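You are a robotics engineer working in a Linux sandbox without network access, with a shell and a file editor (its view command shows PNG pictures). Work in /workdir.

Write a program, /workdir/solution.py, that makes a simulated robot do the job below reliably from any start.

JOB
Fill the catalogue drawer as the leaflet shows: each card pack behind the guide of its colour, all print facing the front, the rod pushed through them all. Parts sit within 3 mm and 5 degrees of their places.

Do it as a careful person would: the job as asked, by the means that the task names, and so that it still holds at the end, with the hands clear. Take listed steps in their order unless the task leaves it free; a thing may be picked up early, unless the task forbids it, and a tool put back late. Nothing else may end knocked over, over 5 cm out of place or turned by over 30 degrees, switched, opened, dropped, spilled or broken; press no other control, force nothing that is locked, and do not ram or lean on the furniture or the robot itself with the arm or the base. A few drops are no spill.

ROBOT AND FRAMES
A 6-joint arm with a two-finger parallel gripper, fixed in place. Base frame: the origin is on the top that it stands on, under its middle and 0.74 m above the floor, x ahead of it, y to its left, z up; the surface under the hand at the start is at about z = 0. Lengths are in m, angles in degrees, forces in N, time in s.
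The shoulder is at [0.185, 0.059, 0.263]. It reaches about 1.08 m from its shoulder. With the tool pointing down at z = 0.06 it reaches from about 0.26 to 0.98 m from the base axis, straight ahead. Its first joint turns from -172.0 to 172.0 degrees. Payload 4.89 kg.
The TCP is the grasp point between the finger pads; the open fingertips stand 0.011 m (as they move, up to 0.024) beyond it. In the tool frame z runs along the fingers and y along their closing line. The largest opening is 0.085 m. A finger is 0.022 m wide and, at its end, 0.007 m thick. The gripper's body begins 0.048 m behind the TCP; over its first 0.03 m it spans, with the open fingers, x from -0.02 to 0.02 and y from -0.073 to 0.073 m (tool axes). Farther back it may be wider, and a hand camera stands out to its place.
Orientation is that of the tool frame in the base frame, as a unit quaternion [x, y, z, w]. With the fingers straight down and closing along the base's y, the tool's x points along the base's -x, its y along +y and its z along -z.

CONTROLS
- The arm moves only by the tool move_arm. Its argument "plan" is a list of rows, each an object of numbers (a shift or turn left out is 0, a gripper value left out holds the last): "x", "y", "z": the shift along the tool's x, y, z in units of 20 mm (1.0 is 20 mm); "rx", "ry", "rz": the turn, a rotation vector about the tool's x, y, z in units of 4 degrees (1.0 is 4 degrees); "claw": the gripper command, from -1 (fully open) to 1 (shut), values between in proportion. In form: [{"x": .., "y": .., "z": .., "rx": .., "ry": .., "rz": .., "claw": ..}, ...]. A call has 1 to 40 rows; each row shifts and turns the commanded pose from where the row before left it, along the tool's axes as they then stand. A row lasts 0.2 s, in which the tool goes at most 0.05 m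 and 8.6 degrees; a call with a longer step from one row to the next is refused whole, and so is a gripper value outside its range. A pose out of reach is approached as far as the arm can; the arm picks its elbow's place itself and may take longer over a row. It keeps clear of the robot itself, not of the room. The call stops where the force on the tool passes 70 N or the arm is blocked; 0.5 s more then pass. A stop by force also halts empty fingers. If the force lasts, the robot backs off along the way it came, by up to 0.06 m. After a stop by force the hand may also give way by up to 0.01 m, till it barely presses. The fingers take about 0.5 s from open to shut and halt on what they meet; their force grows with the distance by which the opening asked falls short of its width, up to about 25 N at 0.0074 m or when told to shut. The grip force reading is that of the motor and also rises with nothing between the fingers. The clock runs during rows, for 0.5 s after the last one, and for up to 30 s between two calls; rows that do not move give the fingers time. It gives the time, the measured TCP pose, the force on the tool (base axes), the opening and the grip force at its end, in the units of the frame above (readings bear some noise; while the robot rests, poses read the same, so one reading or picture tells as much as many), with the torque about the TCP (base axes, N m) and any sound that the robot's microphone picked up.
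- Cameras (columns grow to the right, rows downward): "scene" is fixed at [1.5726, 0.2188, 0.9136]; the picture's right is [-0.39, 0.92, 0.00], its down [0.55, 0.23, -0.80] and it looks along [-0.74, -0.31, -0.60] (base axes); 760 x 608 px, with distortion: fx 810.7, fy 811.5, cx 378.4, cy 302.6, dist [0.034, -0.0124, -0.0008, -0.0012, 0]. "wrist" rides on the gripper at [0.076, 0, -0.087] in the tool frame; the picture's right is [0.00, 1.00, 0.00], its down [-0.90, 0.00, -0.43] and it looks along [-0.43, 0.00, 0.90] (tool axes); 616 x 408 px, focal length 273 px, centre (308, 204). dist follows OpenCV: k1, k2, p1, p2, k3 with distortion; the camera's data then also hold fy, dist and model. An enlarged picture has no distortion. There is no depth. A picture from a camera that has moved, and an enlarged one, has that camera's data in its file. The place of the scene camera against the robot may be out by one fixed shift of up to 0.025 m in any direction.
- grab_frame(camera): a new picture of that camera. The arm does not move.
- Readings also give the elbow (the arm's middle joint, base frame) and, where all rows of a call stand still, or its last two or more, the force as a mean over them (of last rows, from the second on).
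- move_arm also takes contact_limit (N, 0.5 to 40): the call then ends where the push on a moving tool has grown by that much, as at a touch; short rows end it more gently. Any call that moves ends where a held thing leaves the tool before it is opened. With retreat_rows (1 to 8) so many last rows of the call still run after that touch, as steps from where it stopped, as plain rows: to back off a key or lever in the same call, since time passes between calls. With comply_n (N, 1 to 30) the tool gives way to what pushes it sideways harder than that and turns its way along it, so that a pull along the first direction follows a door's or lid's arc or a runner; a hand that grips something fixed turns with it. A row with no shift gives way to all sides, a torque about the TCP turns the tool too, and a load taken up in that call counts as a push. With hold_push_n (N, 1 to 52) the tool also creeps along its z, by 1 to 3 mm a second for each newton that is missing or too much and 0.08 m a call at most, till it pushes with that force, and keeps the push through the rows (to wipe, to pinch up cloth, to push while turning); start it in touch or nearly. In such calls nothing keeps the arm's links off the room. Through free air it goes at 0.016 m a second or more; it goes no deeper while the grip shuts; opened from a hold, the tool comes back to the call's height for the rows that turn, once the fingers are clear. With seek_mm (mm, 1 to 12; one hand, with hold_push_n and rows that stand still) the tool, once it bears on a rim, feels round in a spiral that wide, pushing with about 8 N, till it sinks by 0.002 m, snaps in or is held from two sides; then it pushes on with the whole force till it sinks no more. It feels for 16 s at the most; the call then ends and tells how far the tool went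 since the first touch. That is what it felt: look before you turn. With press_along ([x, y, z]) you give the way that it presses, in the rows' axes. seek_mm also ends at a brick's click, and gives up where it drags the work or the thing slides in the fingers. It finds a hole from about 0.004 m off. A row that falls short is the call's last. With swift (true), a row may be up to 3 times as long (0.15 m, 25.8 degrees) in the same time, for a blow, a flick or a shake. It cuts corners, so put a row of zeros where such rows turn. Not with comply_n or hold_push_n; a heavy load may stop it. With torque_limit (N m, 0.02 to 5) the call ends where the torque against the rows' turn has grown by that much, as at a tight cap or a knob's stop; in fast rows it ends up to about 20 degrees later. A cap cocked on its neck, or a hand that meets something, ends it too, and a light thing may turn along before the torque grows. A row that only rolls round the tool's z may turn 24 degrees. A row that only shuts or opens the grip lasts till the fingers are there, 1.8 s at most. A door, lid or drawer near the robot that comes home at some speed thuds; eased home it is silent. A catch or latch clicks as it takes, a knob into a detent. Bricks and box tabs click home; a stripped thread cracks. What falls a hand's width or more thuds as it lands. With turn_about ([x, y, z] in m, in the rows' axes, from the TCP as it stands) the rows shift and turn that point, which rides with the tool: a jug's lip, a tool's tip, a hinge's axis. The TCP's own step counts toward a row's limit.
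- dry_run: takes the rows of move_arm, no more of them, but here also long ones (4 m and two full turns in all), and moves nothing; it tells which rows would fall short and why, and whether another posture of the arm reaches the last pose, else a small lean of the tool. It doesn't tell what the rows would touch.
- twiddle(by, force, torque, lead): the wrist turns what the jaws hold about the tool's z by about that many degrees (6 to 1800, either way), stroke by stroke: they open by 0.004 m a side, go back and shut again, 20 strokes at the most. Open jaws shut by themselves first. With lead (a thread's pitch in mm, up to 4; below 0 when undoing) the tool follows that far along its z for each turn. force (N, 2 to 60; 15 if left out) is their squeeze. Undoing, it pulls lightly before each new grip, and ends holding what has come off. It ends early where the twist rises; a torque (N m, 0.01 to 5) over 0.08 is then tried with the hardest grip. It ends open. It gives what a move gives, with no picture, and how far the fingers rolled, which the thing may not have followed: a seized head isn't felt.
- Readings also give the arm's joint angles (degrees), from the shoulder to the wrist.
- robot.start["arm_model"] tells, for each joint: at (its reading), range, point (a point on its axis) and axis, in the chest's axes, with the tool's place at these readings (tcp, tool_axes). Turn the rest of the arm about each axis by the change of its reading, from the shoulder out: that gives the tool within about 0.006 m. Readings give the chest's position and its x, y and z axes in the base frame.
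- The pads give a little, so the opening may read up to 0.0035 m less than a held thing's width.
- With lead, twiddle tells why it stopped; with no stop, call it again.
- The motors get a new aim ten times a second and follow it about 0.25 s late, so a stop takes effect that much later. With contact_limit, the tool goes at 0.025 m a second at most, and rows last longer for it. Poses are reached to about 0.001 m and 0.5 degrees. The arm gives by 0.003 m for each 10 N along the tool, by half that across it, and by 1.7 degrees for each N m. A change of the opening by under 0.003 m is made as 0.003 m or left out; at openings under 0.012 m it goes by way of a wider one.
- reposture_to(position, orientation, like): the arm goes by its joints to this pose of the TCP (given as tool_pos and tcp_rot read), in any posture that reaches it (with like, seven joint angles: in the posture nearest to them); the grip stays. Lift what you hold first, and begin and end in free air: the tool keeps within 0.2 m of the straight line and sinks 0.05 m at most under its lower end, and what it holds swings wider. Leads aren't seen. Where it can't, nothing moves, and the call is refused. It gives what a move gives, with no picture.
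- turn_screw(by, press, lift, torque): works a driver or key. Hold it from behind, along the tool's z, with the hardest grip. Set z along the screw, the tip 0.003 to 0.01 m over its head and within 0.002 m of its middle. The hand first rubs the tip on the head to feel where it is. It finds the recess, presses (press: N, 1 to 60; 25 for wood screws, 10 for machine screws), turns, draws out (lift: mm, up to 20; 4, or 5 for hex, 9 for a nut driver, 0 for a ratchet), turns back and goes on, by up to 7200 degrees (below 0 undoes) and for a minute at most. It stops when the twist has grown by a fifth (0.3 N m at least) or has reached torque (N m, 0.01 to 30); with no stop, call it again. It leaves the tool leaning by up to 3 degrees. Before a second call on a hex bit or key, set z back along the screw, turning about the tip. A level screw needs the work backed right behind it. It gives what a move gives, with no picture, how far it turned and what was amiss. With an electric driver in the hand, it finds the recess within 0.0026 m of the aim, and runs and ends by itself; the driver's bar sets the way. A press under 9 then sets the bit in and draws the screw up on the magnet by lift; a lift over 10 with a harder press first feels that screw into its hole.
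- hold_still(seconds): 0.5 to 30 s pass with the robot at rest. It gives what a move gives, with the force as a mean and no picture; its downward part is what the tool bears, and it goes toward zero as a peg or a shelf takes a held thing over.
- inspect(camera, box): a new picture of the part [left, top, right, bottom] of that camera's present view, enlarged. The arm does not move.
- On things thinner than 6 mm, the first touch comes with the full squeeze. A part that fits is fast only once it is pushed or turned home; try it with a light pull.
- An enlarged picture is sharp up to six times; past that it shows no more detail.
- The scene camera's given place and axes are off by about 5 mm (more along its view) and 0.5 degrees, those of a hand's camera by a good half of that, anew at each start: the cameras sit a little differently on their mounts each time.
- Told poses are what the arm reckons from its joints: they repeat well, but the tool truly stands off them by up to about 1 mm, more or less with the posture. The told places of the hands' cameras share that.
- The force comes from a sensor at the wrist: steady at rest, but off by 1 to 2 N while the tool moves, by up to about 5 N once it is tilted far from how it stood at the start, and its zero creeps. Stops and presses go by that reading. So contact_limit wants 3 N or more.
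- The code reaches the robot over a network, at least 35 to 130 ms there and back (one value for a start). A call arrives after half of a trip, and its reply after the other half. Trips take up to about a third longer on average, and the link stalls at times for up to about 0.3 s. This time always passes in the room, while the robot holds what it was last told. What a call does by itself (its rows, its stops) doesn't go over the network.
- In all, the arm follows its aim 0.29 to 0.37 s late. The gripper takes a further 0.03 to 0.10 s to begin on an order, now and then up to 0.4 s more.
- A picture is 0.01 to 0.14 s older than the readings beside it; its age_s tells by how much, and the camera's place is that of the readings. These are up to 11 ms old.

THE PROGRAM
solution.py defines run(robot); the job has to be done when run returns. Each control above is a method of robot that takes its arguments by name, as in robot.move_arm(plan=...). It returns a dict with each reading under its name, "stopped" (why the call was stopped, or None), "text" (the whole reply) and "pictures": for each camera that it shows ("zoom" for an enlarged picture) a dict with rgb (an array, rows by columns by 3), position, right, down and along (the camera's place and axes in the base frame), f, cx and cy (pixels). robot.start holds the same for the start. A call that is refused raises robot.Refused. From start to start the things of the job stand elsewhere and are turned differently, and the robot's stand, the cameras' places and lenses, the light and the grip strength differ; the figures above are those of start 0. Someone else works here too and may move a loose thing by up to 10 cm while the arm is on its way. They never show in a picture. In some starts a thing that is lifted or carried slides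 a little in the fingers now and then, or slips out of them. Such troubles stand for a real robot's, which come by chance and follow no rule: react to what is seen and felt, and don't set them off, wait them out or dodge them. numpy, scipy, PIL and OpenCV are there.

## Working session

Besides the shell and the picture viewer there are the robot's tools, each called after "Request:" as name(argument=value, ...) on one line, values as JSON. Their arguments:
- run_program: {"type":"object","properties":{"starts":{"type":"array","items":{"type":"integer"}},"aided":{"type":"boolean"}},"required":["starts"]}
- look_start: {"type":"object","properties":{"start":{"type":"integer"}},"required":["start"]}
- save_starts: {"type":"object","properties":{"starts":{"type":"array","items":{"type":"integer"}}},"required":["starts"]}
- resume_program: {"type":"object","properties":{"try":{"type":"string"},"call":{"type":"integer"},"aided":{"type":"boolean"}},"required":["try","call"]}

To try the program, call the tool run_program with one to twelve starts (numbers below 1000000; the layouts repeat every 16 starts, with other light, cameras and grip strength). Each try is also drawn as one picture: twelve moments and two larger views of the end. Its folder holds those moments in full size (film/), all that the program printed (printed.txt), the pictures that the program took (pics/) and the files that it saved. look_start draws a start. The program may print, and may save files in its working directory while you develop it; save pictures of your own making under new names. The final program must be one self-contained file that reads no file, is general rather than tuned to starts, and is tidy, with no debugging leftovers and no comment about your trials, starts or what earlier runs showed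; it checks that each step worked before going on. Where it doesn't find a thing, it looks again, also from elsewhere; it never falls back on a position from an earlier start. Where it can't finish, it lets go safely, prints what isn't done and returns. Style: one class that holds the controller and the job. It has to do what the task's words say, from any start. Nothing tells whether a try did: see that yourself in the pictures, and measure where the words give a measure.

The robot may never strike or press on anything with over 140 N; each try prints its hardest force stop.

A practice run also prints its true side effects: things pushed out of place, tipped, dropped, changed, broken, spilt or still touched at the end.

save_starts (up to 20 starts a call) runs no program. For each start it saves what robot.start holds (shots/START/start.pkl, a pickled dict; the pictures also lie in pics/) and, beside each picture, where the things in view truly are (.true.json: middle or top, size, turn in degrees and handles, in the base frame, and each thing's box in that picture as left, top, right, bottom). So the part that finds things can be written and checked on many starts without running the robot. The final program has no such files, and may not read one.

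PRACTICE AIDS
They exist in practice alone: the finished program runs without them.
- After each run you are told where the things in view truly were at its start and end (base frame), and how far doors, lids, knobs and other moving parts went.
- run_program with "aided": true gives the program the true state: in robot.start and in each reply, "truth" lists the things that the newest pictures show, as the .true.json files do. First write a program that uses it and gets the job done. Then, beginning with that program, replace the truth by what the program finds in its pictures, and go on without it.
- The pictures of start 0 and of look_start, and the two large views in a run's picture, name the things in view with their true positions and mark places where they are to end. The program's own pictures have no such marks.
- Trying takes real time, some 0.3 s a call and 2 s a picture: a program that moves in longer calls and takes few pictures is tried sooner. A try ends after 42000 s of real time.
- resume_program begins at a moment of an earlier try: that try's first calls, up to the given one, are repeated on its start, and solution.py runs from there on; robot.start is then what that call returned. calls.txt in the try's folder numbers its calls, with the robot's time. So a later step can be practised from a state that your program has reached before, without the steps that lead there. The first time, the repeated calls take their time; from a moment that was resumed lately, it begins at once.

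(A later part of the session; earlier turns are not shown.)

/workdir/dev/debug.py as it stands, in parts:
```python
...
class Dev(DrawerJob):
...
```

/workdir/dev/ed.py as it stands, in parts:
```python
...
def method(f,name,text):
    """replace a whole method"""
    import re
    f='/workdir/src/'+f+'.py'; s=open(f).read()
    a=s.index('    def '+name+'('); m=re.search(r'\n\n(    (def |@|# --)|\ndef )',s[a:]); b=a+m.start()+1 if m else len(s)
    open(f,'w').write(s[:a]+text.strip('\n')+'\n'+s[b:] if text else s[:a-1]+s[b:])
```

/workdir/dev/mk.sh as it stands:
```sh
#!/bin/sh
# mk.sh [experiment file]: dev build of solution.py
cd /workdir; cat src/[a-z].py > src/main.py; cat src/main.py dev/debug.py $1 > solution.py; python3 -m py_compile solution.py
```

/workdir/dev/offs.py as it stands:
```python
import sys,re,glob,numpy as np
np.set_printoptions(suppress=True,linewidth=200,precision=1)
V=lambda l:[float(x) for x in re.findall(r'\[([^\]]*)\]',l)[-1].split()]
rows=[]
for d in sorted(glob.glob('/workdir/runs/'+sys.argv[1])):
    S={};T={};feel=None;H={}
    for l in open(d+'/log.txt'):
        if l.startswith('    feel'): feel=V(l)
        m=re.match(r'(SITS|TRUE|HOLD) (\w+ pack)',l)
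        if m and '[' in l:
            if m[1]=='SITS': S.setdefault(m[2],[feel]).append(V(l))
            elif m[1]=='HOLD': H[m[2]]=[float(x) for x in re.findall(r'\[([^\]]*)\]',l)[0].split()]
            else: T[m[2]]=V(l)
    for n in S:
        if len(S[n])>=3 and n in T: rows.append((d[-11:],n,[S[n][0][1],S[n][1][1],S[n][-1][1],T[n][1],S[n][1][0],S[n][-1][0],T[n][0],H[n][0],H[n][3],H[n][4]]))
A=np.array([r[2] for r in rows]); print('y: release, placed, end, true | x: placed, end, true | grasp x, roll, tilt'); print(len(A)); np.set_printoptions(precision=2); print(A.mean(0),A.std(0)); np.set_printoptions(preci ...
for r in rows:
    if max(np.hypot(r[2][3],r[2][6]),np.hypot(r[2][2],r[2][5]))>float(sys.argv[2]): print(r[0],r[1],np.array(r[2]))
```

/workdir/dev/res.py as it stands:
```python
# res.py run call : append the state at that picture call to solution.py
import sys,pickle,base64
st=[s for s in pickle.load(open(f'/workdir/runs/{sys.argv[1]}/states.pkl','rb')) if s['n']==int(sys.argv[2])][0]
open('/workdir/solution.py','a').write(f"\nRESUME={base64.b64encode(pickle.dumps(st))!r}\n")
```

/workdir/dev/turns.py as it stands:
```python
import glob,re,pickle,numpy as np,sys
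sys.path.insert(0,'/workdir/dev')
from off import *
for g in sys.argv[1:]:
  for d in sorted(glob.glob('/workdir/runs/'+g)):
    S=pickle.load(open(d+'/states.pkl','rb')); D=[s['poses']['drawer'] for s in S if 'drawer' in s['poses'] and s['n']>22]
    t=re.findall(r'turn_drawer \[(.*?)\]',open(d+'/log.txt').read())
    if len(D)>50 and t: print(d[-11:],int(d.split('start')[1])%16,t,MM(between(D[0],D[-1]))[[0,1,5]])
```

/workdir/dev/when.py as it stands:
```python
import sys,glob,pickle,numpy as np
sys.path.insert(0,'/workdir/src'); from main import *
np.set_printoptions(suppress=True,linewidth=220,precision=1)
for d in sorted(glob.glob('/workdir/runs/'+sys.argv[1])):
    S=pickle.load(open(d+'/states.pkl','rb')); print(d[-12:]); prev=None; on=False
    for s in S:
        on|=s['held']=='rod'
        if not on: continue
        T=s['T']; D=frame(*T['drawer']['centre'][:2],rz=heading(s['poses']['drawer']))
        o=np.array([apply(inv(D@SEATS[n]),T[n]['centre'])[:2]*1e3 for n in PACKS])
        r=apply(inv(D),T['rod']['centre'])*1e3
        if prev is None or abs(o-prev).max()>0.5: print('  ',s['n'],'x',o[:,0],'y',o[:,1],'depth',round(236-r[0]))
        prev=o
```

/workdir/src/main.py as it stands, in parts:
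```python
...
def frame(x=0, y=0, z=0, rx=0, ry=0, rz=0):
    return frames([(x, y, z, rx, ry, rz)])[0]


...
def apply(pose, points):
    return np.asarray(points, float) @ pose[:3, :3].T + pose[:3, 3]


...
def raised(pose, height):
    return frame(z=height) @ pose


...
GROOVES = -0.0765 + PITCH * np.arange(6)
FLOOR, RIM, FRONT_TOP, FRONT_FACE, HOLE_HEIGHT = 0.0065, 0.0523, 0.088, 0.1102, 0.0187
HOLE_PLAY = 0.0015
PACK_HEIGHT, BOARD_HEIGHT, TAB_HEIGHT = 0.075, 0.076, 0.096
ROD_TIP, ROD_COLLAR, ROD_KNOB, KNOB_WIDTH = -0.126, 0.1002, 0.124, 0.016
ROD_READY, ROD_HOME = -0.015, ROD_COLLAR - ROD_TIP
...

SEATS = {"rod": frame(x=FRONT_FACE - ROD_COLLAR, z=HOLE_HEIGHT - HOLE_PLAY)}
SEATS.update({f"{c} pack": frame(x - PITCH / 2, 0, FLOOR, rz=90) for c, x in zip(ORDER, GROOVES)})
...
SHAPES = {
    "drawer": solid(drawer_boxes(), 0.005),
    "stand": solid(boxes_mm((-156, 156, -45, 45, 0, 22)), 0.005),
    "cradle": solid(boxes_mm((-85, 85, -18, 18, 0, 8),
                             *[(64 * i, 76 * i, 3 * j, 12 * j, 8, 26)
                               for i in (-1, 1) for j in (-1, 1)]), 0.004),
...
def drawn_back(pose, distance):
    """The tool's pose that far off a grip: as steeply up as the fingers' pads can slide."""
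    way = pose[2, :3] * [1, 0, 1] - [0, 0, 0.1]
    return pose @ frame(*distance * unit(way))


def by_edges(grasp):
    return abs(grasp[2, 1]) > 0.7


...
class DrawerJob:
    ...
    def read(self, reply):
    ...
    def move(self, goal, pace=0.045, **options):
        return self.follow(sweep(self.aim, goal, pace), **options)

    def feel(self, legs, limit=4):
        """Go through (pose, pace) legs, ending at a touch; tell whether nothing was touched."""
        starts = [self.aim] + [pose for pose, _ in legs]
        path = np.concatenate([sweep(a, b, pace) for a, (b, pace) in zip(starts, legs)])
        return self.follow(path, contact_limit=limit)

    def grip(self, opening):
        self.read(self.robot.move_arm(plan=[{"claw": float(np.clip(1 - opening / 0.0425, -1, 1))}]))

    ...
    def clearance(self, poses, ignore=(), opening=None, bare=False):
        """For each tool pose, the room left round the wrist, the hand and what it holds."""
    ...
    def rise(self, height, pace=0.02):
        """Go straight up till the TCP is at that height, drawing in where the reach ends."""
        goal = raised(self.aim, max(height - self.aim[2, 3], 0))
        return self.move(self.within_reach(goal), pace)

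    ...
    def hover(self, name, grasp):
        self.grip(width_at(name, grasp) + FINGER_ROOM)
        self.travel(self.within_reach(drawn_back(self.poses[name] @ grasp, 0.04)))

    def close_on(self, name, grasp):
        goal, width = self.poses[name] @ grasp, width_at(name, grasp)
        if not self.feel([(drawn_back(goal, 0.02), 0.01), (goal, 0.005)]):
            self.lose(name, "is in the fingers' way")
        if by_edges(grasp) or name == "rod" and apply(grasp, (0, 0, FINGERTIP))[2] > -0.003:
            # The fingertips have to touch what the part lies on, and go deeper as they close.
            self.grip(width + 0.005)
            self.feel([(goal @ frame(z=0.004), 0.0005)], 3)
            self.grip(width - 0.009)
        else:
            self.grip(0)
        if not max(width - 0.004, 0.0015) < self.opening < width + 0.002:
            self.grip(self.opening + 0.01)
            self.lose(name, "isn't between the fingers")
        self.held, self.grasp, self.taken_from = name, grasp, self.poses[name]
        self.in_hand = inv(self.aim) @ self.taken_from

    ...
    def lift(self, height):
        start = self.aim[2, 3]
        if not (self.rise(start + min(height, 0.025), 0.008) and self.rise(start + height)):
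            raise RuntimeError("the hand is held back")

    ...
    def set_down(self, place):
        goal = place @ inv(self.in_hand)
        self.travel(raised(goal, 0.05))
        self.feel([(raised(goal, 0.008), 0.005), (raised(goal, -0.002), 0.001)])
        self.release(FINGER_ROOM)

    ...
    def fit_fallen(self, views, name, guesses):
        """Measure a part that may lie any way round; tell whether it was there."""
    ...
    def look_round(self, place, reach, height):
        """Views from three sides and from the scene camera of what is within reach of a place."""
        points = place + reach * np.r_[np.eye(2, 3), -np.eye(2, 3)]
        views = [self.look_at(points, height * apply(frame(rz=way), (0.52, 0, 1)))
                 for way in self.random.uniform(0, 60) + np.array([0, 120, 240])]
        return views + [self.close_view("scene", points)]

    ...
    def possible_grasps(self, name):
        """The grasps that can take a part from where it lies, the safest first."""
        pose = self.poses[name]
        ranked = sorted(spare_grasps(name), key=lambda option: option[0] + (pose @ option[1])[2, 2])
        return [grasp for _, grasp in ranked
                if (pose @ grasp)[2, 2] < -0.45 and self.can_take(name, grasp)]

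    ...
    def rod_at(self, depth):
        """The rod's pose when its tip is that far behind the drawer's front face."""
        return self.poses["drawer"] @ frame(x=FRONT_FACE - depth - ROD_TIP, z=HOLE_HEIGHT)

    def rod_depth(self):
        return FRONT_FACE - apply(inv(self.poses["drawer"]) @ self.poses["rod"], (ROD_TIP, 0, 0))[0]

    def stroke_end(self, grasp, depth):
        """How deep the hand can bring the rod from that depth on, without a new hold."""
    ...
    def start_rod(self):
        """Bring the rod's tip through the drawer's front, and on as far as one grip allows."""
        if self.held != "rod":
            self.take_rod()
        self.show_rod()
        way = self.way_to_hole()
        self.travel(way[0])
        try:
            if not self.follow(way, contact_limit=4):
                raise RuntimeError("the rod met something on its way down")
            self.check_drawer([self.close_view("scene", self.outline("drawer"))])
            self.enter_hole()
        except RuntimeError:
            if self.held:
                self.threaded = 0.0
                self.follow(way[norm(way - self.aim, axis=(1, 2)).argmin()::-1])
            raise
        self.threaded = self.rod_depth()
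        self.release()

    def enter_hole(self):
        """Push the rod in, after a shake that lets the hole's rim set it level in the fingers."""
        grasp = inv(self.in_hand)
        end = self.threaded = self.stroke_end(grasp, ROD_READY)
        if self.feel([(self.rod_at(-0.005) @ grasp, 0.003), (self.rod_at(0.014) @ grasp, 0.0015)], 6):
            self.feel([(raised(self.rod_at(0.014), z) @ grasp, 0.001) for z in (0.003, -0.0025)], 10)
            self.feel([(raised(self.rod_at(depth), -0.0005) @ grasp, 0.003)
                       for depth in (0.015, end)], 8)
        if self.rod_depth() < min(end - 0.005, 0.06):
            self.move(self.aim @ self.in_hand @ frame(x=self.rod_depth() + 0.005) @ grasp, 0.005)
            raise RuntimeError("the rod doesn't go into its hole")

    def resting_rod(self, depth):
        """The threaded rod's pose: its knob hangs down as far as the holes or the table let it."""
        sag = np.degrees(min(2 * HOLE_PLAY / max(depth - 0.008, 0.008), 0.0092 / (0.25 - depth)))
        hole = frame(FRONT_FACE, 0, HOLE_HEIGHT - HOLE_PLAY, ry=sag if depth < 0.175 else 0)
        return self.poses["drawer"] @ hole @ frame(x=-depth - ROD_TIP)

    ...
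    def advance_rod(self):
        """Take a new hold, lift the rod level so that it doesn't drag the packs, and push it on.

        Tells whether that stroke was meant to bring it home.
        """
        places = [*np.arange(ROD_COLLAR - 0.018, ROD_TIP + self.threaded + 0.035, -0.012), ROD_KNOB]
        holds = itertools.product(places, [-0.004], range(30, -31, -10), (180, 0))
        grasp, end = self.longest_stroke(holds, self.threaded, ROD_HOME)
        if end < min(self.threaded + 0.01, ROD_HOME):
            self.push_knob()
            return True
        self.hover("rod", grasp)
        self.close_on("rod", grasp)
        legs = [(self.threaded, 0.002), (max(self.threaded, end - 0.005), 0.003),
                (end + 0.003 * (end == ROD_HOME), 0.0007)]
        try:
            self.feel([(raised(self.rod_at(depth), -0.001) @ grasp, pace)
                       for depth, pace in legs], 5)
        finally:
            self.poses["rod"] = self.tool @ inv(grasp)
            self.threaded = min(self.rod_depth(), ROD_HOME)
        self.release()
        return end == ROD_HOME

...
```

View /tmp/holes.png

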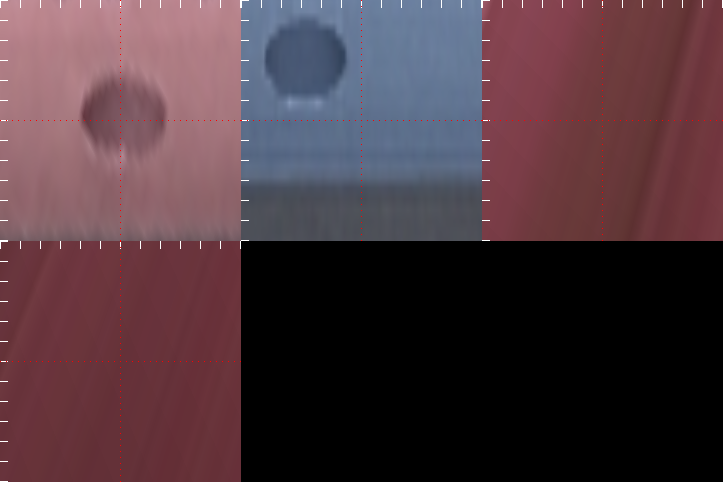

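```bash
cd /workdir && grep -n "HOLE_PLAY\|HOLE_HEIGHT" src/[a-e].py | cut -c1-150; python3 - <<'E'
import sys; sys.path.insert(0,'dev'); from ed import *
sub('a',("0.1102, 0.0187\nHOLE_PLAY = 0.0015\n","0.1102, 0.018\nROD_REST, ROD_PLAY = 0.0173, 0.003\n"),("z=HOLE_HEIGHT - HOLE_PLAY)","z=ROD_REST)"))
sub('c',("self.grip(width + 0.005)","self.grip(width + 0.003)"))
method('e','enter_hole','''
    def enter_hole(self):
        grasp = inv(self.in_hand)
        end = self.threaded = self.stroke_end(grasp, ROD_READY)
        legs = [(self.rod_at(depth) @ grasp, pace)
                for depth, pace in ((-0.005, 0.003), (0.012, 0.0015), (end, 0.003))]
        if self.feel(legs[:2], 6):
            self.feel(legs[2:], 8)
        if self.rod_depth() < min(end - 0.005, 0.06):
            self.move(self.aim @ self.in_hand @ frame(x=self.rod_depth() + 0.005) @ grasp, 0.005)
            raise RuntimeError("the rod doesn't go into its hole")
''')
sub('e',("min(2 * HOLE_PLAY / max","min(ROD_PLAY / max"),("HOLE_HEIGHT - HOLE_PLAY, ry","ROD_REST, ry"),
('''            self.feel([(raised(self.rod_at(depth), -0.001) @ grasp, pace)
                       for depth, pace in legs], 5)
''','''            self.feel([(self.rod_at(depth) @ grasp, pace) for depth, pace in legs], 5)
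'''))
E
cat > dev/x16.py <<'E'
def experiment(job):
    name = 'green guide'
    for i in range(4):
        g = job.possible_grasps(name)[i]; here = job.poses[name]
        job.hover(name, g); job.close_on(name, g); job.lift(0.06); print(i, round(job.opening * 1e3, 1))
        job.set_down(frame(0.004, -0.002) @ here)
        job.fit_fallen(job.look_round(apply(here, SHAPES[name].bounds.mean(0)), 0.075, 0.22), name, [here])
E
dev/mk.sh dev/x16.py; python3 dev/res.py 058_start174 213
```

```text
src/a.py:146:FLOOR, RIM, FRONT_TOP, FRONT_FACE, HOLE_HEIGHT = 0.0065, 0.0523, 0.088, 0.1102, 0.0187
src/a.py:147:HOLE_PLAY = 0.0015
src/a.py:156:SEATS = {"rod": frame(x=FRONT_FACE - ROD_COLLAR, z=HOLE_HEIGHT - HOLE_PLAY)}
src/d.py:9:        discs = [[[(r * np.cos(a), y, HOLE_HEIGHT - FLOOR + r * np.sin(a)) for a in range(12)]
src/e.py:6:        return self.poses["drawer"] @ frame(x=FRONT_FACE - depth - ROD_TIP, z=HOLE_HEIGHT)
src/e.py:40:        lane = np.array([(FRONT_FACE + x, 0, HOLE_HEIGHT) for x in np.arange(0.02, 0.27, 0.01)])
src/e.py:169:        sag = np.degrees(min(2 * HOLE_PLAY / max(depth - 0.008, 0.008), 0.0092 / (0.25 - depth)))
src/e.py:170:        hole = frame(FRONT_FACE, 0, HOLE_HEIGHT - HOLE_PLAY, ry=sag if depth < 0.175 else 0)
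```

Request:
resume_program(try="058_start174", call=527, aided=true)

```text
start 174: the program ran to its end; ended at 1027 s after 4 calls; force stops 0; side effects: none; picture: runs/061_start174/film.png
truly, at the start (base frame, m): catalogue drawer middle [0.426, -0.344, 0.044], turned 172.0 degrees; green card pack middle [0.676, -0.341, 0.038], turned 175.0 degrees; green guide board middle [0.032, -0.348, 0.053], turned 171.0 degrees; pink card pack middle [0.849, -0.2, 0.038], turned 146.0 degrees; pink guide board middle [0.194, -0.343, 0.053], turned 171.0 degrees; yellow card pack middle [0.691, -0.44, 0.038], turned -176.0 degrees; yellow guide board middle [0.185, -0.403, 0.053], turned 171.0 degrees; blue card pack middle [0.877, -0.459, 0.038], turned -150.0 degrees; blue guide board middle [0.036, -0.318, 0.053], turned 171.0 degrees; white card pack middle [0.693, -0.22, 0.038], turned -173.0 degrees; white guide board middle [0.027, -0.377, 0.053], turned 171.0 degrees; orange card pack middle [0.822, -0.357, 0.038], turned -163.0 degrees; orange guide board middle [0.19, -0.373, 0.053], turned 171.0 degrees; brass drawer rod middle [0.325, -0.155, 0.022], turned -163.0 degrees; rod cradle middle [0.305, -0.161, 0.013], turned -163.0 degrees
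truly, at the end (base frame, m): catalogue drawer middle [0.426, -0.344, 0.044], turned 172.0 degrees; green card pack middle [0.355, -0.333, 0.044], turned -98.0 degrees; green guide board middle [0.218, -0.257, 0.002], turned 166.0 degrees; pink card pack middle [0.387, -0.338, 0.044], turned -98.0 degrees; pink guide board middle [0.37, -0.337, 0.054], turned -98.0 degrees; yellow card pack middle [0.42, -0.343, 0.044], turned -98.0 degrees; yellow guide board middle [0.403, -0.342, 0.054], turned -98.0 degrees; blue card pack middle [0.453, -0.349, 0.044], turned -98.0 degrees; blue guide board middle [0.436, -0.345, 0.054], turned -98.0 degrees; white card pack middle [0.485, -0.352, 0.044], turned -98.0 degrees; white guide board middle [0.47, -0.349, 0.054], turned -98.0 degrees; orange card pack middle [0.518, -0.356, 0.044], turned -98.0 degrees; orange guide board middle [0.501, -0.355, 0.054], turned -98.0 degrees; brass drawer rod middle [0.325, -0.155, 0.022], turned -163.0 degrees; rod cradle middle [0.305, -0.161, 0.013], turned -163.0 degrees; slotted stand middle [0.111, -0.36, 0.011], turned 171.0 degrees
  raise RuntimeError("the arm fell short of its goal")
RuntimeError: the arm fell short of its goal
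```

```bash
cd /workdir && sed -n '525,529p' runs/058_start174/calls.txt | cut -c1-100; grep -A5 "^CLOSE" runs/061_*/log.txt | cut -c1-140
```

```text
525 1012.1 s inspect
526 1023.1 s move_arm
527 1023.2 s inspect
528 1025.3 s move_arm
529 1025.3 s inspect
```

Request:
resume_program(try="058_start174", call=529, aided=true)

```text
start 174: the program ran to its end; ended at 1173 s after 82 calls; force stops 2, the hardest at 79 N; side effects: none; picture: runs/062_start174/film.png
truly, at the start (base frame, m): catalogue drawer middle [0.426, -0.344, 0.044], turned 172.0 degrees; green card pack middle [0.676, -0.341, 0.038], turned 175.0 degrees; green guide board middle [0.032, -0.348, 0.053], turned 171.0 degrees; pink card pack middle [0.849, -0.2, 0.038], turned 146.0 degrees; pink guide board middle [0.194, -0.343, 0.053], turned 171.0 degrees; yellow card pack middle [0.691, -0.44, 0.038], turned -176.0 degrees; yellow guide board middle [0.185, -0.403, 0.053], turned 171.0 degrees; blue card pack middle [0.877, -0.459, 0.038], turned -150.0 degrees; blue guide board middle [0.036, -0.318, 0.053], turned 171.0 degrees; white card pack middle [0.693, -0.22, 0.038], turned -173.0 degrees; white guide board middle [0.027, -0.377, 0.053], turned 171.0 degrees; orange card pack middle [0.822, -0.357, 0.038], turned -163.0 degrees; orange guide board middle [0.19, -0.373, 0.053], turned 171.0 degrees; brass drawer rod middle [0.325, -0.155, 0.022], turned -163.0 degrees; rod cradle middle [0.305, -0.161, 0.013], turned -163.0 degrees
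truly, at the end (base frame, m): catalogue drawer middle [0.426, -0.344, 0.044], turned 172.0 degrees; green card pack middle [0.355, -0.333, 0.044], turned -98.0 degrees; green guide board middle [0.234, -0.269, 0.002], turned 166.0 degrees; pink card pack middle [0.387, -0.338, 0.044], turned -98.0 degrees; pink guide board middle [0.37, -0.337, 0.054], turned -98.0 degrees; yellow card pack middle [0.42, -0.343, 0.044], turned -98.0 degrees; yellow guide board middle [0.403, -0.342, 0.054], turned -98.0 degrees; blue card pack middle [0.453, -0.349, 0.044], turned -98.0 degrees; blue guide board middle [0.436, -0.345, 0.054], turned -98.0 degrees; white card pack middle [0.485, -0.352, 0.044], turned -98.0 degrees; white guide board middle [0.47, -0.349, 0.054], turned -98.0 degrees; orange card pack middle [0.518, -0.356, 0.044], turned -98.0 degrees; orange guide board middle [0.501, -0.355, 0.054], turned -98.0 degrees; brass drawer rod middle [0.325, -0.155, 0.022], turned -163.0 degrees; rod cradle middle [0.305, -0.161, 0.013], turned -163.0 degrees; slotted stand middle [0.111, -0.36, 0.011], turned 171.0 degrees
0 75.9
1 75.9
2 75.9
3 75.9
```

```bash
cd /workdir && grep -A5 "^CLOSE" runs/062_*/log.txt | cut -c1-140
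```

```text
CLOSE green guide [  0.   -11.51  38.  ] along [ 0. -1. -0.] dir 1.0
  #3 t=1032 move 7 {'contact_limit': 4} p=[ 215.6 -267.4   12.4] w=85.3 F=[0.1, 0.6, -0.2] M=[-0.1, 0.01, 0.01]   
  #4 t=1033 move 1  p=[ 215.5 -267.4   13.5] w=79.3 F=[-0.6, 1.6, 2.0] M=[-0.2, -0.09, 0.0]   
  #5 t=1035 move 9 {'contact_limit': 3} p=[ 215.5 -267.4   13.5] w=79.3 F=[-0.6, 1.1, 0.9] M=[-0.16, -0.11, 0.02] stopped in row 4: the forc
  #6 t=1036 move 1  p=[ 216.3 -266.9   15.5] w=75.9 F=[-1.8, 0.8, -1.7] M=[-0.05, -0.2, -0.01]   
  #7 t=1038 move 5  p=[ 216.  -267.1   38.2] w=75.9 F=[-0.7, 1.0, -1.1] M=[-0.15, -0.11, -0.02]   
--
CLOSE green guide [  0.   -11.51  38.  ] along [ 0. -1. -0.] dir -1.0
  #23 t=1070 move 8 {'contact_limit': 4} p=[ 220.2 -270.1   13.6] w=84.8 F=[-0.2, 0.7, 0.2] M=[-0.12, -0.03, 0.01]   
  #24 t=1071 move 1  p=[ 220.2 -270.1   13.6] w=78.8 F=[-0.2, 0.7, 0.2] M=[-0.12, -0.04, 0.02]   
  #25 t=1072 move 9 {'contact_limit': 3} p=[ 220.2 -270.2   13.5] w=78.8 F=[-0.2, 0.4, 1.1] M=[-0.08, -0.02, 0.02] stopped in row 4: the for
  #26 t=1074 move 1  p=[ 220.2 -270.9   16. ] w=75.9 F=[0.9, 0.8, 2.2] M=[-0.14, 0.1, 0.0] stopped in row 1: the force on the tool passed it
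  #27 t=1077 move 5  p=[ 220.3 -270.9   40. ] w=75.9 F=[-0.4, 1.0, -1.4] M=[-0.17, -0.06, -0.02]   
--
CLOSE green guide [  7.   -11.51  38.  ] along [ 0. -1. -0.] dir 1.0
  #43 t=1110 move 8 {'contact_limit': 4} p=[ 216.9 -272.2   14.6] w=84.8 F=[-0.2, 0.7, -0.4] M=[-0.11, -0.03, 0.01]   
  #44 t=1110 move 1  p=[ 216.8 -272.2   14.5] w=78.8 F=[-0.4, 0.7, -0.5] M=[-0.1, -0.07, 0.0]   
  #45 t=1112 move 10 {'contact_limit': 3} p=[ 216.8 -272.2   13.4] w=78.8 F=[-0.3, 0.4, -0.4] M=[-0.1, -0.06, 0.01] stopped in row 6: the fo
  #46 t=1114 move 1  p=[ 216.6 -272.1   15. ] w=75.9 F=[-0.1, 1.3, 2.5] M=[-0.14, -0.04, 0.01] stopped in row 1: the force on the tool passe
  #47 t=1115 move 5  p=[ 216.7 -271.9   39.2] w=75.9 F=[0.2, 0.2, -1.5] M=[-0.03, 0.02, -0.02]   
--
CLOSE green guide [ 42.   -11.51  38.  ] along [ 0. -1. -0.] dir -1.0
  #63 t=1148 move 7 {'contact_limit': 4} p=[ 186.7 -266.8   13.9] w=84.8 F=[0.1, 0.3, -0.3] M=[-0.05, 0.01, 0.01]   
  #64 t=1149 move 1  p=[ 186.8 -266.8   13.8] w=78.8 F=[0.4, 0.5, -0.3] M=[-0.08, 0.05, 0.01]   
  #65 t=1150 move 9 {'contact_limit': 3} p=[ 186.7 -266.6   13.5] w=78.8 F=[0.3, 0.7, -0.4] M=[-0.11, 0.04, 0.0] stopped in row 3: the force
  #66 t=1151 move 1  p=[ 186.5 -266.6   15.7] w=75.9 F=[-0.2, 0.5, -1.8] M=[0.04, 0.04, -0.01]   
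  #67 t=1152 move 5  p=[ 187.8 -270.6   38.9] w=75.9 F=[0.2, 0.3, -0.9] M=[-0.05, 0.05, -0.01]   
```

```bash
cd /workdir && cat > dev/x16.py <<'E'
def experiment(job):
    name = 'green guide'
    for i, (up, opt) in enumerate([(0, dict(comply_n=3))] * 3 + [(0.0012, {})] * 3 + [(0.002, {})] * 3):
        def grip(o):
            if abs(o - 0.067) < 1e-4:
                if up: job.move(drawn_back(job.aim, up))
                job.read(job.robot.move_arm(plan=[{"claw": float(1 - o / 0.0425)}], **opt))
            else: Dev.grip(job, o)
        job.grip = grip
        g = job.possible_grasps(name)[i % 3]; here = job.poses[name]
        try:
            job.hover(name, g); job.close_on(name, g); st = job.stopped; job.lift(0.06); print(up, opt, round(job.opening * 1e3, 1), bool(st))
            job.set_down(frame(0.001, -0.0005) @ here)
        except RuntimeError as e: print(up, opt, e); job.rise(0.2)
        job.fit_fallen(job.look_round(apply(here, SHAPES[name].bounds.mean(0)), 0.075, 0.22), name, [here])
E
dev/mk.sh dev/x16.py; python3 dev/res.py 058_start174 213
```

```text
(no output)
```

Request:
resume_program(try="058_start174", call=529, aided=true)

```text
start 174: the program ran to its end; ended at 1258 s after 141 calls; force stops 0; side effects: none; picture: runs/063_start174/film.png
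truly, at the start (base frame, m): catalogue drawer middle [0.426, -0.344, 0.044], turned 172.0 degrees; green card pack middle [0.676, -0.341, 0.038], turned 175.0 degrees; green guide board middle [0.032, -0.348, 0.053], turned 171.0 degrees; pink card pack middle [0.849, -0.2, 0.038], turned 146.0 degrees; pink guide board middle [0.194, -0.343, 0.053], turned 171.0 degrees; yellow card pack middle [0.691, -0.44, 0.038], turned -176.0 degrees; yellow guide board middle [0.185, -0.403, 0.053], turned 171.0 degrees; blue card pack middle [0.877, -0.459, 0.038], turned -150.0 degrees; blue guide board middle [0.036, -0.318, 0.053], turned 171.0 degrees; white card pack middle [0.693, -0.22, 0.038], turned -173.0 degrees; white guide board middle [0.027, -0.377, 0.053], turned 171.0 degrees; orange card pack middle [0.822, -0.357, 0.038], turned -163.0 degrees; orange guide board middle [0.19, -0.373, 0.053], turned 171.0 degrees; brass drawer rod middle [0.325, -0.155, 0.022], turned -163.0 degrees; rod cradle middle [0.305, -0.161, 0.013], turned -163.0 degrees
truly, at the end (base frame, m): catalogue drawer middle [0.426, -0.344, 0.044], turned 172.0 degrees; green card pack middle [0.355, -0.333, 0.044], turned -98.0 degrees; green guide board middle [0.223, -0.269, 0.002], turned 167.0 degrees; pink card pack middle [0.387, -0.338, 0.044], turned -98.0 degrees; pink guide board middle [0.37, -0.337, 0.054], turned -98.0 degrees; yellow card pack middle [0.42, -0.343, 0.044], turned -98.0 degrees; yellow guide board middle [0.403, -0.342, 0.054], turned -98.0 degrees; blue card pack middle [0.453, -0.349, 0.044], turned -98.0 degrees; blue guide board middle [0.436, -0.345, 0.054], turned -98.0 degrees; white card pack middle [0.485, -0.352, 0.044], turned -98.0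 degrees; white guide board middle [0.47, -0.349, 0.054], turned -98.0 degrees; orange card pack middle [0.518, -0.356, 0.044], turned -98.0 degrees; orange guide board middle [0.501, -0.355, 0.054], turned -98.0 degrees; brass drawer rod middle [0.325, -0.155, 0.022], turned -163.0 degrees; rod cradle middle [0.305, -0.161, 0.013], turned -163.0 degrees; slotted stand middle [0.111, -0.36, 0.011], turned 171.0 degrees
0 {'comply_n': 3} 75.9 False
0 {'comply_n': 3} 75.9 False
0 {'comply_n': 3} 75.9 False
0.0012 {} 75.9 False
0.0012 {} 75.9 False
0.0012 {} 75.9 False
0.002 {} the green guide isn't between the fingers
here = job.poses[name]
        ~~~~~~~~~~~~~~~~~~~~~~~~~^^^^^^^
IndexError: list index out of range
```

```bash
cd /workdir && grep -A5 "^CLOSE" runs/063_*/log.txt | grep -v "^CLOSE" | sed -E 's/.*p=\[ *[-0-9.]+ +[-0-9.]+ +([-0-9.]+) *\] (w=[0-9.]+) F=\[[^,]*,[^,]*,([^]]*)\].*/\1 \2 F\3 |/' | tr '\n' ' ' | sed 's/--/\n/g'
```

```text
12.7 w=85.3 F -0.1 | 13.2 w=79.3 F 2.1 | 13.2 w=79.3 F 0.3 | 14.6 w=75.9 F 30.8 | 38.9 w=75.9 F -1.2 | 
 14. w=84.8 F -0.2 | 14. w=78.8 F -0.3 | 13.5 w=79.3 F 1.1 | 14.8 w=75.9 F -2.1 | 38.9 w=75.9 F -0.7 | 
 13.6 w=84.8 F 0.2 | 13.6 w=78.8 F 0.1 | 13.4 w=78.8 F 0.4 | 15.4 w=75.9 F -0.1 | 38.8 w=75.9 F -1.6 | 
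 14.1 w=84.8 F 0.3 | 14. w=78.8 F 0.1 | 13.5 w=78.8 F 0.4 | 14.5 w=78.8 F -0.3 | 14.9 w=75.9 F 0.4 | 
 13.1 w=84.8 F -0.3 | 13.5 w=78.8 F 0.9 | 13.5 w=78.8 F 0.6 | 14.5 w=78.8 F -0.5 | 14.9 w=75.9 F -0.2 | 
 14.2 w=84.8 F -0.4 | 14.2 w=78.8 F -0.8 | 13.8 w=78.8 F -0.4 | 15. w=78.8 F -0.9 | 15.4 w=75.9 F 0.4 | 
 13.7 w=84.8 F -0.5 | 13.7 w=78.8 F -0.2 | 13.4 w=78.8 F -0.2 | 15.6 w=78.8 F -0.1 | 19.8 w=66.0 F 12.1 | 
```

```bash
cd /workdir && python3 - <<'E'
import sys; sys.path.insert(0,'dev'); from ed import *
sub('c',('''            self.grip(width - 0.009)
''','''            self.move(drawn_back(self.aim, 0.0012 * by_edges(grasp)))
            self.grip(width - 0.009)
'''),("# The fingertips have to touch what the part lies on, and go deeper as they close.","# Feel for what the part lies on; wide open fingers reach deeper as they close."))
E
grep -n -A3 "^def drawn_back" src/a.py; dev/mk.sh; awk 'length>100' src/main.py
```

```text
304:def drawn_back(pose, distance):
305-    """The tool's pose that far off a grip: as steeply up as the fingers' pads can slide."""
306-    way = pose[2, :3] * [1, 0, 1] - [0, 0, 0.1]
307-    return pose @ frame(*distance * unit(way))
```

Request:
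run_program(starts=[165,172,175,163], aided=true)

```text
start 165: the program ran to its end; ended at 806 s after 454 calls; force stops 0; side effects: none; picture: runs/064_start165/film.png
truly, at the start (base frame, m): catalogue drawer middle [0.486, -0.33, 0.044], turned 175.0 degrees; green card pack middle [0.752, -0.359, 0.038], turned -179.0 degrees; green guide board middle [0.102, -0.348, 0.053], turned 178.0 degrees; pink card pack middle [0.828, -0.147, 0.038], turned -17.0 degrees; pink guide board middle [0.263, -0.324, 0.053], turned 178.0 degrees; yellow card pack middle [0.736, -0.412, 0.038], turned 174.0 degrees; yellow guide board middle [0.261, -0.384, 0.053], turned 178.0 degrees; blue card pack middle [0.888, -0.5, 0.038], turned -178.0 degrees; blue guide board middle [0.103, -0.318, 0.053], turned 178.0 degrees; white card pack middle [0.717, -0.241, 0.038], turned 36.0 degrees; white guide board middle [0.101, -0.378, 0.053], turned 178.0 degrees; orange card pack middle [0.897, -0.324, 0.038], turned 13.0 degrees; orange guide board middle [0.262, -0.354, 0.053], turned 178.0 degrees; brass drawer rod middle [0.369, -0.134, 0.022], turned 158.0 degrees; slotted stand middle [0.182, -0.351, 0.011], turned 178.0 degrees; leaflet middle [0.483, -0.601, 0.133], turned -179.0 degrees
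truly, at the end (base frame, m): catalogue drawer middle [0.483, -0.309, 0.044], turned 167.0 degrees; green card pack middle [0.413, -0.293, 0.044], turned -103.0 degrees; green guide board middle [0.397, -0.289, 0.054], turned -103.0 degrees; pink card pack middle [0.445, -0.301, 0.044], turned -103.0 degrees; pink guide board middle [0.429, -0.297, 0.054], turned -103.0 degrees; yellow card pack middle [0.478, -0.308, 0.044], turned -103.0 degrees; yellow guide board middle [0.461, -0.304, 0.054], turned -103.0 degrees; blue card pack middle [0.509, -0.316, 0.044], turned -103.0 degrees; blue guide board middle [0.494, -0.311, 0.054], turned -103.0 degrees; white card pack middle [0.542, -0.323, 0.044], turned -103.0 degrees; white guide board middle [0.525, -0.32, 0.054], turned -103.0 degrees; orange card pack middle [0.574, -0.33, 0.044], turned -103.0 degrees; orange guide board middle [0.557, -0.328, 0.054], turned -103.0 degrees; rod cradle middle [0.35, -0.127, 0.013], turned 158.0 degrees; leaflet middle [0.483, -0.601, 0.133], turned -179.0 degrees; slotted stand middle [0.182, -0.351, 0.011], turned 178.0 degrees
Trying again: the orange pack slipped out of the fingers.
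The drawer is filled.

start 172: the program ran to its end; ended at 750 s after 409 calls; force stops 0; side effects: none; picture: runs/064_start172/film.png
truly, at the start (base frame, m): catalogue drawer middle [0.464, -0.369, 0.044], turned -178.0 degrees; green card pack middle [0.669, -0.331, 0.038], turned 179.0 degrees; green guide board middle [0.054, -0.414, 0.053], turned -168.0 degrees; pink card pack middle [0.873, -0.219, 0.038], turned -163.0 degrees; pink guide board middle [0.204, -0.352, 0.053], turned -168.0 degrees; yellow card pack middle [0.715, -0.415, 0.038], turned 137.0 degrees; yellow guide board middle [0.217, -0.411, 0.053], turned -168.0 degrees; blue card pack middle [0.886, -0.443, 0.038], turned -154.0 degrees; blue guide board middle [0.048, -0.385, 0.053], turned -168.0 degrees; white card pack middle [0.617, -0.167, 0.038], turned 16.0 degrees; white guide board middle [0.06, -0.443, 0.053], turned -168.0 degrees; orange card pack middle [0.819, -0.299, 0.038], turned -16.0 degrees; orange guide board middle [0.21, -0.382, 0.053], turned -168.0 degrees; brass drawer rod middle [0.272, -0.094, 0.022], turned 147.0 degrees; leaflet middle [0.523, -0.603, 0.133], turned -180.0 degrees; slotted stand middle [0.132, -0.398, 0.011], turned -168.0 degrees
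truly, at the end (base frame, m): catalogue drawer middle [0.46, -0.401, 0.044], turned -165.0 degrees; green card pack middle [0.39, -0.419, 0.044], turned -75.0 degrees; green guide board middle [0.374, -0.424, 0.054], turned -75.0 degrees; pink card pack middle [0.423, -0.411, 0.044], turned -76.0 degrees; pink guide board middle [0.406, -0.416, 0.054], turned -75.0 degrees; yellow card pack middle [0.453, -0.403, 0.044], turned -76.0 degrees; yellow guide board middle [0.438, -0.407, 0.054], turned -76.0 degrees; blue card pack middle [0.486, -0.396, 0.044], turned -75.0 degrees; blue guide board middle [0.47, -0.398, 0.054], turned -76.0 degrees; white card pack middle [0.518, -0.387, 0.044], turned -75.0 degrees; white guide board middle [0.502, -0.391, 0.054], turned -75.0 degrees; orange card pack middle [0.55, -0.378, 0.044], turned -75.0 degrees; orange guide board middle [0.534, -0.382, 0.054], turned -75.0 degrees; brass drawer rod middle [0.45, -0.404, 0.017], turned -166.0 degrees; leaflet middle [0.523, -0.603, 0.133], turned -180.0 degrees; slotted stand middle [0.132, -0.398, 0.011], turned -168.0 degrees
Trying again: the white pack met something on its way down.
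The drawer is filled.

start 175: the program ran to its end; ended at 750 s after 412 calls; force stops 0; side effects: none; picture: runs/064_start175/film.png
truly, at the start (base frame, m): catalogue drawer middle [0.511, -0.285, 0.044], turned -180.0 degrees; green card pack middle [0.72, -0.295, 0.038], turned -178.0 degrees; green guide board middle [0.121, -0.311, 0.053], turned -175.0 degrees; pink card pack middle [0.898, -0.218, 0.038], turned 170.0 degrees; pink guide board middle [0.278, -0.269, 0.053], turned -175.0 degrees; yellow card pack middle [0.797, -0.376, 0.038], turned -33.0 degrees; yellow guide board middle [0.283, -0.328, 0.053], turned -175.0 degrees; blue card pack middle [0.842, -0.508, 0.038], turned -50.0 degrees; blue guide board middle [0.119, -0.281, 0.053], turned -175.0 degrees; white card pack middle [0.742, -0.113, 0.038], turned 142.0 degrees; white guide board middle [0.124, -0.341, 0.053], turned -175.0 degrees; orange card pack middle [0.882, -0.293, 0.038], turned 174.0 degrees; orange guide board middle [0.281, -0.298, 0.053], turned -175.0 degrees; brass drawer rod middle [0.314, -0.083, 0.022], turned -176.0 degrees; rod cradle middle [0.294, -0.084, 0.013], turned -176.0 degrees; leaflet middle [0.422, -0.568, 0.133], turned 180.0 degrees
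truly, at the end (base frame, m): catalogue drawer middle [0.506, -0.25, 0.044], turned 166.0 degrees; green card pack middle [0.436, -0.232, 0.044], turned -104.0 degrees; green guide board middle [0.42, -0.229, 0.054], turned -103.0 degrees; pink card pack middle [0.468, -0.24, 0.044], turned -104.0 degrees; pink guide board middle [0.453, -0.237, 0.054], turned -104.0 degrees; yellow card pack middle [0.5, -0.248, 0.044], turned -104.0 degrees; yellow guide board middle [0.484, -0.244, 0.054], turned -104.0 degrees; blue card pack middle [0.533, -0.256, 0.044], turned -104.0 degrees; blue guide board middle [0.516, -0.253, 0.054], turned -104.0 degrees; white card pack middle [0.564, -0.264, 0.044], turned -104.0 degrees; white guide board middle [0.548, -0.26, 0.054], turned -104.0 degrees; orange card pack middle [0.596, -0.272, 0.044], turned -104.0 degrees; orange guide board middle [0.58, -0.268, 0.054], turned -104.0 degrees; rod cradle middle [0.294, -0.085, 0.013], turned -176.0 degrees; leaflet middle [0.422, -0.568, 0.133], turned 180.0 degrees; slotted stand middle [0.201, -0.305, 0.011], turned -175.0 degrees
The drawer is filled.

start 163: the program ran to its end; ended at 733 s after 409 calls; force stops 0; side effects: none; picture: runs/064_start163/film.png
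truly, at the start (base frame, m): catalogue drawer middle [0.436, -0.288, 0.044], turned -171.0 degrees; green card pack middle [0.669, -0.295, 0.038], turned -179.0 degrees; green guide board middle [0.018, -0.324, 0.053], turned -176.0 degrees; pink card pack middle [0.787, -0.119, 0.038], turned 147.0 degrees; pink guide board middle [0.176, -0.283, 0.053], turned -176.0 degrees; yellow card pack middle [0.636, -0.382, 0.038], turned 125.0 degrees; yellow guide board middle [0.18, -0.343, 0.053], turned -176.0 degrees; blue card pack middle [0.777, -0.443, 0.038], turned 156.0 degrees; blue guide board middle [0.016, -0.294, 0.053], turned -176.0 degrees; white card pack middle [0.51, -0.072, 0.038], turned -144.0 degrees; white guide board middle [0.02, -0.353, 0.053], turned -176.0 degrees; orange card pack middle [0.817, -0.34, 0.038], turned 149.0 degrees; orange guide board middle [0.178, -0.313, 0.053], turned -176.0 degrees; brass drawer rod middle [0.26, -0.132, 0.022], turned -164.0 degrees
truly, at the end (base frame, m): catalogue drawer middle [0.437, -0.319, 0.044], turned -159.0 degrees; green card pack middle [0.371, -0.344, 0.044], turned -69.0 degrees; green guide board middle [0.355, -0.35, 0.054], turned -68.0 degrees; pink card pack middle [0.401, -0.332, 0.044], turned -68.0 degrees; pink guide board middle [0.385, -0.339, 0.054], turned -69.0 degrees; yellow card pack middle [0.432, -0.321, 0.044], turned -69.0 degrees; yellow guide board middle [0.417, -0.328, 0.054], turned -69.0 degrees; blue card pack middle [0.463, -0.309, 0.044], turned -69.0 degrees; blue guide board middle [0.447, -0.314, 0.054], turned -68.0 degrees; white card pack middle [0.493, -0.297, 0.044], turned -69.0 degrees; white guide board middle [0.477, -0.302, 0.054],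 turned -69.0 degrees; orange card pack middle [0.524, -0.284, 0.044], turned -69.0 degrees; orange guide board middle [0.508, -0.29, 0.054], turned -69.0 degrees; brass drawer rod middle [0.428, -0.323, 0.017], turned -158.0 degrees; rod cradle middle [0.241, -0.137, 0.013], turned -164.0 degrees; leaflet middle [0.461, -0.561, 0.133], turned -178.0 degrees
The drawer is filled.
```

```bash
cd /workdir && python3 dev/turns.py '064_*'; python3 dev/offs.py '064_*' 1.5; python3 dev/when.py '064_*'; cat > dev/rodl.sh <<'E'
for f in /workdir/runs/$1/log.txt; do sed -n '/> enter_hole/,/check_all/p' $f | grep -E "feel" | awk '{gsub(/[][]/," "); printf "%s %.0f (%s,%s)| ", substr($2,1,1), 226-$5, $6, $7} END {print ""}'; done
E
sh dev/rodl.sh '064_*'
```

```text
64_start163 3 ['13'] [ 3.21 29.81 11.87]
64_start165 5 ['-9'] [  4.36 -20.1   -8.36]
64_start172 12 ['14'] [ 4.73 31.93 13.01]
64_start175 15 ['-15'] [  5.14 -35.37 -13.99]
y: release, placed, end, true | x: placed, end, true | grasp x, roll, tilt
24
[-0.15 -0.34 -0.37  0.17 -0.06 -0.13  0.02  0.96  0.06 -0.34] [ 0.4   0.47  0.55  0.6   0.53  0.51  0.67 22.45  0.35  1.03]
64_start163 green pack [-0.1  0.   0.2  1.4 -0.9 -0.8 -0.8 37.1  0.  -0.1]
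64_start172 blue pack [-0.8 -0.5 -0.4 -0.6  1.1  0.9  1.7 45.7  0.1 -0.1]
064_start163
   375 x [-0.8 -0.   0.2  0.  -1.1 -0.8] y [0.8 0.2 0.9 0.6 0.7 1.4] depth 236
064_start165
   394 x [-0.2  0.2  0.9  0.2  0.8  0.3] y [ 0.4  0.6 -0.1  0.9  0.2  0.2] depth 235
064_start172
   375 x [ 0.5  1.1  1.7  0.2  0.3 -0.5] y [-0.1 -0.3 -0.6 -1.3  0.7 -1.2] depth 236
   401 x [ 0.4  1.1  1.7  0.2  0.4 -0.2] y [-0.1 -0.3 -0.6 -1.3  0.7 -0.3] depth 226
064_start175
   353 x [-0.1 -0.2 -0.6 -0.5 -0.7 -0.8] y [-0.4 -0.3  0.7 -0.3 -0.3 -0.3] depth 238
T 12 (0.02,1.32)| T 57 (-0.13,1.73)| F 226 (0.12,1.86)| 
F -0 (0.91,0.41)| T 117 (0.29,0.52)| T 220 (1.01,0.69)| F 224 (0.01,0.21)| 
T 12 (-0.72,0.62)| T 62 (-0.6,-0.14)| F 225 (0.2,1.31)| 
T 12 (0.67,1.23)| T 79 (0.12,1.32)| T 156 (-0.66,1.93)| T 220 (-0.52,1.32)| F 225 (-0.11,0.9)| 
```

```bash
cd /workdir && sed -n '/> start_rod/,$p' runs/064_start165/log.txt | grep -vE "^measure0|back ink|^SITS|^TRUE" | sed -n '/> pick/,/advance_rod/p' | cut -c1-190
```

```text
> pick ['rod'] (after call 385)
  #386 t=656 move 1  p=[ 511.2 -368.1  215.7] w=14.0 F=[-0.9, 0.8, -0.1] M=[-0.11, -0.1, -0.03]   
  #387 t=664 move 33  p=[ 349.7 -127.1   78.6] w=14.0 F=[-0.7, 0.3, 0.3] M=[-0.03, -0.1, -0.01]   
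measure rod pics [388] match 0.65 moved [ 0.29 -0.32  0.03 -0.   -0.11  0.4 ] ERR [-0.9  0.7 -0.1] yaw 0.2 tilt 15 cpu 0.1
measure rod pics [388] match 0.67 moved [-0.05 -0.31  0.01 -0.   -0.28  0.42] ERR [-0.6  0.6 -0.1] yaw 0.2 tilt 15 cpu 0.1
CLOSE rod [18.  0. -6.] along [ 0.  0. -1.] dir -1.0
  #389 t=666 move 7 {'contact_limit': 4} p=[ 349.9 -127.4   38.7] w=14.0 F=[-0.6, 0.6, 0.2] M=[-0.08, -0.08, 0.0]   
  #390 t=668 move 1  p=[ 349.9 -127.4   38.8] w=4.3 F=[-0.4, 1.0, -0.2] M=[-0.12, -0.07, -0.02]   
  #391 t=669 move 5  p=[ 350.2 -127.6   63.2] w=4.3 F=[-0.2, 0.7, -0.4] M=[-0.09, -0.04, -0.04]   
  #392 t=670 move 3  p=[ 350.3 -127.3   88.5] w=4.3 F=[-0.9, 0.9, -1.1] M=[-0.12, -0.15, -0.03]   
> show_rod [] (after call 392)
  #393 t=676 move 21  p=[ 494.5 -323.1  156.9] w=4.3 F=[-0.4, 0.8, -0.5] M=[-0.09, -0.02, 0.0]   
measure drawer pics [394, 396] match 0.85 moved [ 0.11  0.11 -0.18 -0.01  0.   -0.17] ERR [-0.5 -0.4 -0.2] yaw -0.3 tilt 0 cpu 0.2
measure rod pics [394, 395] match 0.92 moved [-1.61  0.41  2.41  0.   -0.06  0.23] ERR [-0.3 -0.   1.6] yaw 0.2 tilt 15 cpu 0.1
HOLD rod tool in part [-19.78  -0.36 -15.27   0.01   0.05   0.2 ] vs seat [ -8.9   -1.19 124.49  -0.05  -0.35 144.46]
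  #397 t=681 move 19  p=[ 216.2 -257.3  142.9] w=4.3 F=[-0.2, 1.0, -0.9] M=[-0.13, -0.05, -0.02]   
  #398 t=687 move 26 {'contact_limit': 4} p=[ 218.3 -247.2   33.3] w=4.3 F=[-0.9, -0.1, -0.3] M=[0.01, -0.15, -0.01]   
measure drawer pics [399] match 0.84 moved [-0.13 -0.03 -0.01 -0.    0.01  0.12] ERR [-0.4 -0.4 -0. ] yaw -0.2 tilt 0 cpu 0.1
> enter_hole [] (after call 399)
  #400 t=690 move 17 {'contact_limit': 6} p=[ 233.3 -251.7   32.9] w=4.3 F=[-0.8, 1.1, -1.2] M=[-0.14, -0.05, -0.02] stopped in row 10: the force on the tool changed by as much as was asked;
    feel False vs seat [226.13   0.91   0.41  -0.     0.05   0.41]
> release [] (after call 400)
  #401 t=692 move 1  p=[ 233.3 -251.7   32.9] w=8.2 F=[-0.8, 0.7, -0.2] M=[-0.1, -0.1, -0.02]   
  #402 t=694 move 5  p=[ 233.3 -251.6   57.9] w=8.2 F=[-0.6, 1.1, -0.3] M=[-0.14, -0.06, -0.04]   
  #403 t=696 move 9  p=[ 233.3 -250.9  199.6] w=8.2 F=[-1.0, 0.6, 0.1] M=[-0.07, -0.14, -0.03]   
> gauge_rod [] (after call 403)
  #404 t=699 move 11  p=[ 167.6 -250.6  168.3] w=8.2 F=[-0.5, 1.0, -0.4] M=[-0.11, -0.05, -0.02]   
  #406 t=704 move 22  p=[ 234.1 -245.7  167.9] w=8.2 F=[-0.8, 1.3, 0.2] M=[-0.19, -0.11, -0.02]   
measure drawer pics [408] match 0.84 moved [-0.04 -0.03 -0.02  0.    0.02 -0.01] ERR [-0.3 -0.4 -0. ] yaw -0.2 tilt 0 cpu 0.1
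measure rod pics [405, 407] match 0.60 moved [ 0.84 -0.35 -0.93 -0.   -0.14  0.01] ERR [-0.8  1.  -0.4] yaw -0.2 tilt 11 cpu 0.1
measure rod pics [405, 407] match 0.65 moved [ 0.78  0.15 -2.37  0.    0.1   0.19] ERR [-0.8  0.5 -1.8] yaw -0.0 tilt 11 cpu 0.1
> advance_rod [] (after call 408)
```

```bash
cd /workdir && cat > dev/x15.py <<'E'
def experiment(job):
    grasp = inv(job.in_hand)
    print('end', job.stroke_end(grasp, ROD_READY), (job.clearance(np.array([job.rod_at(d) @ grasp for d in np.arange(-.015, .1, .01)]), ['rod'], 0.01, bare=True) * 1e3).round(1))
    for y in (0, -1.5, 1.5):
        out = []
        for z in (-4, -2.5, -1, 0.5, 2, 3.5, 5):
            o = frame(0, y / 1000, z / 1000)
            job.move(job.rod_at(-0.005) @ o @ grasp, 0.003)
            ok = job.feel([(job.rod_at(0.004) @ o @ grasp, 0.0008)], 3)
            tip2 = apply(inv(job.rod_at(0)) @ job.poses['rod'], (ROD_TIP, 0, 0))[1:] * 1e3
            out.append(f"{'T' if ok else 'F'}{job.rod_depth()*1e3:.1f} {tip2.round(1)}")
            job.move(job.rod_at(-0.005) @ o @ grasp, 0.003)
        print(' | '.join(out))
E
dev/mk.sh dev/x15.py; python3 dev/res.py 064_start165 399
```

```text
(no output)
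```

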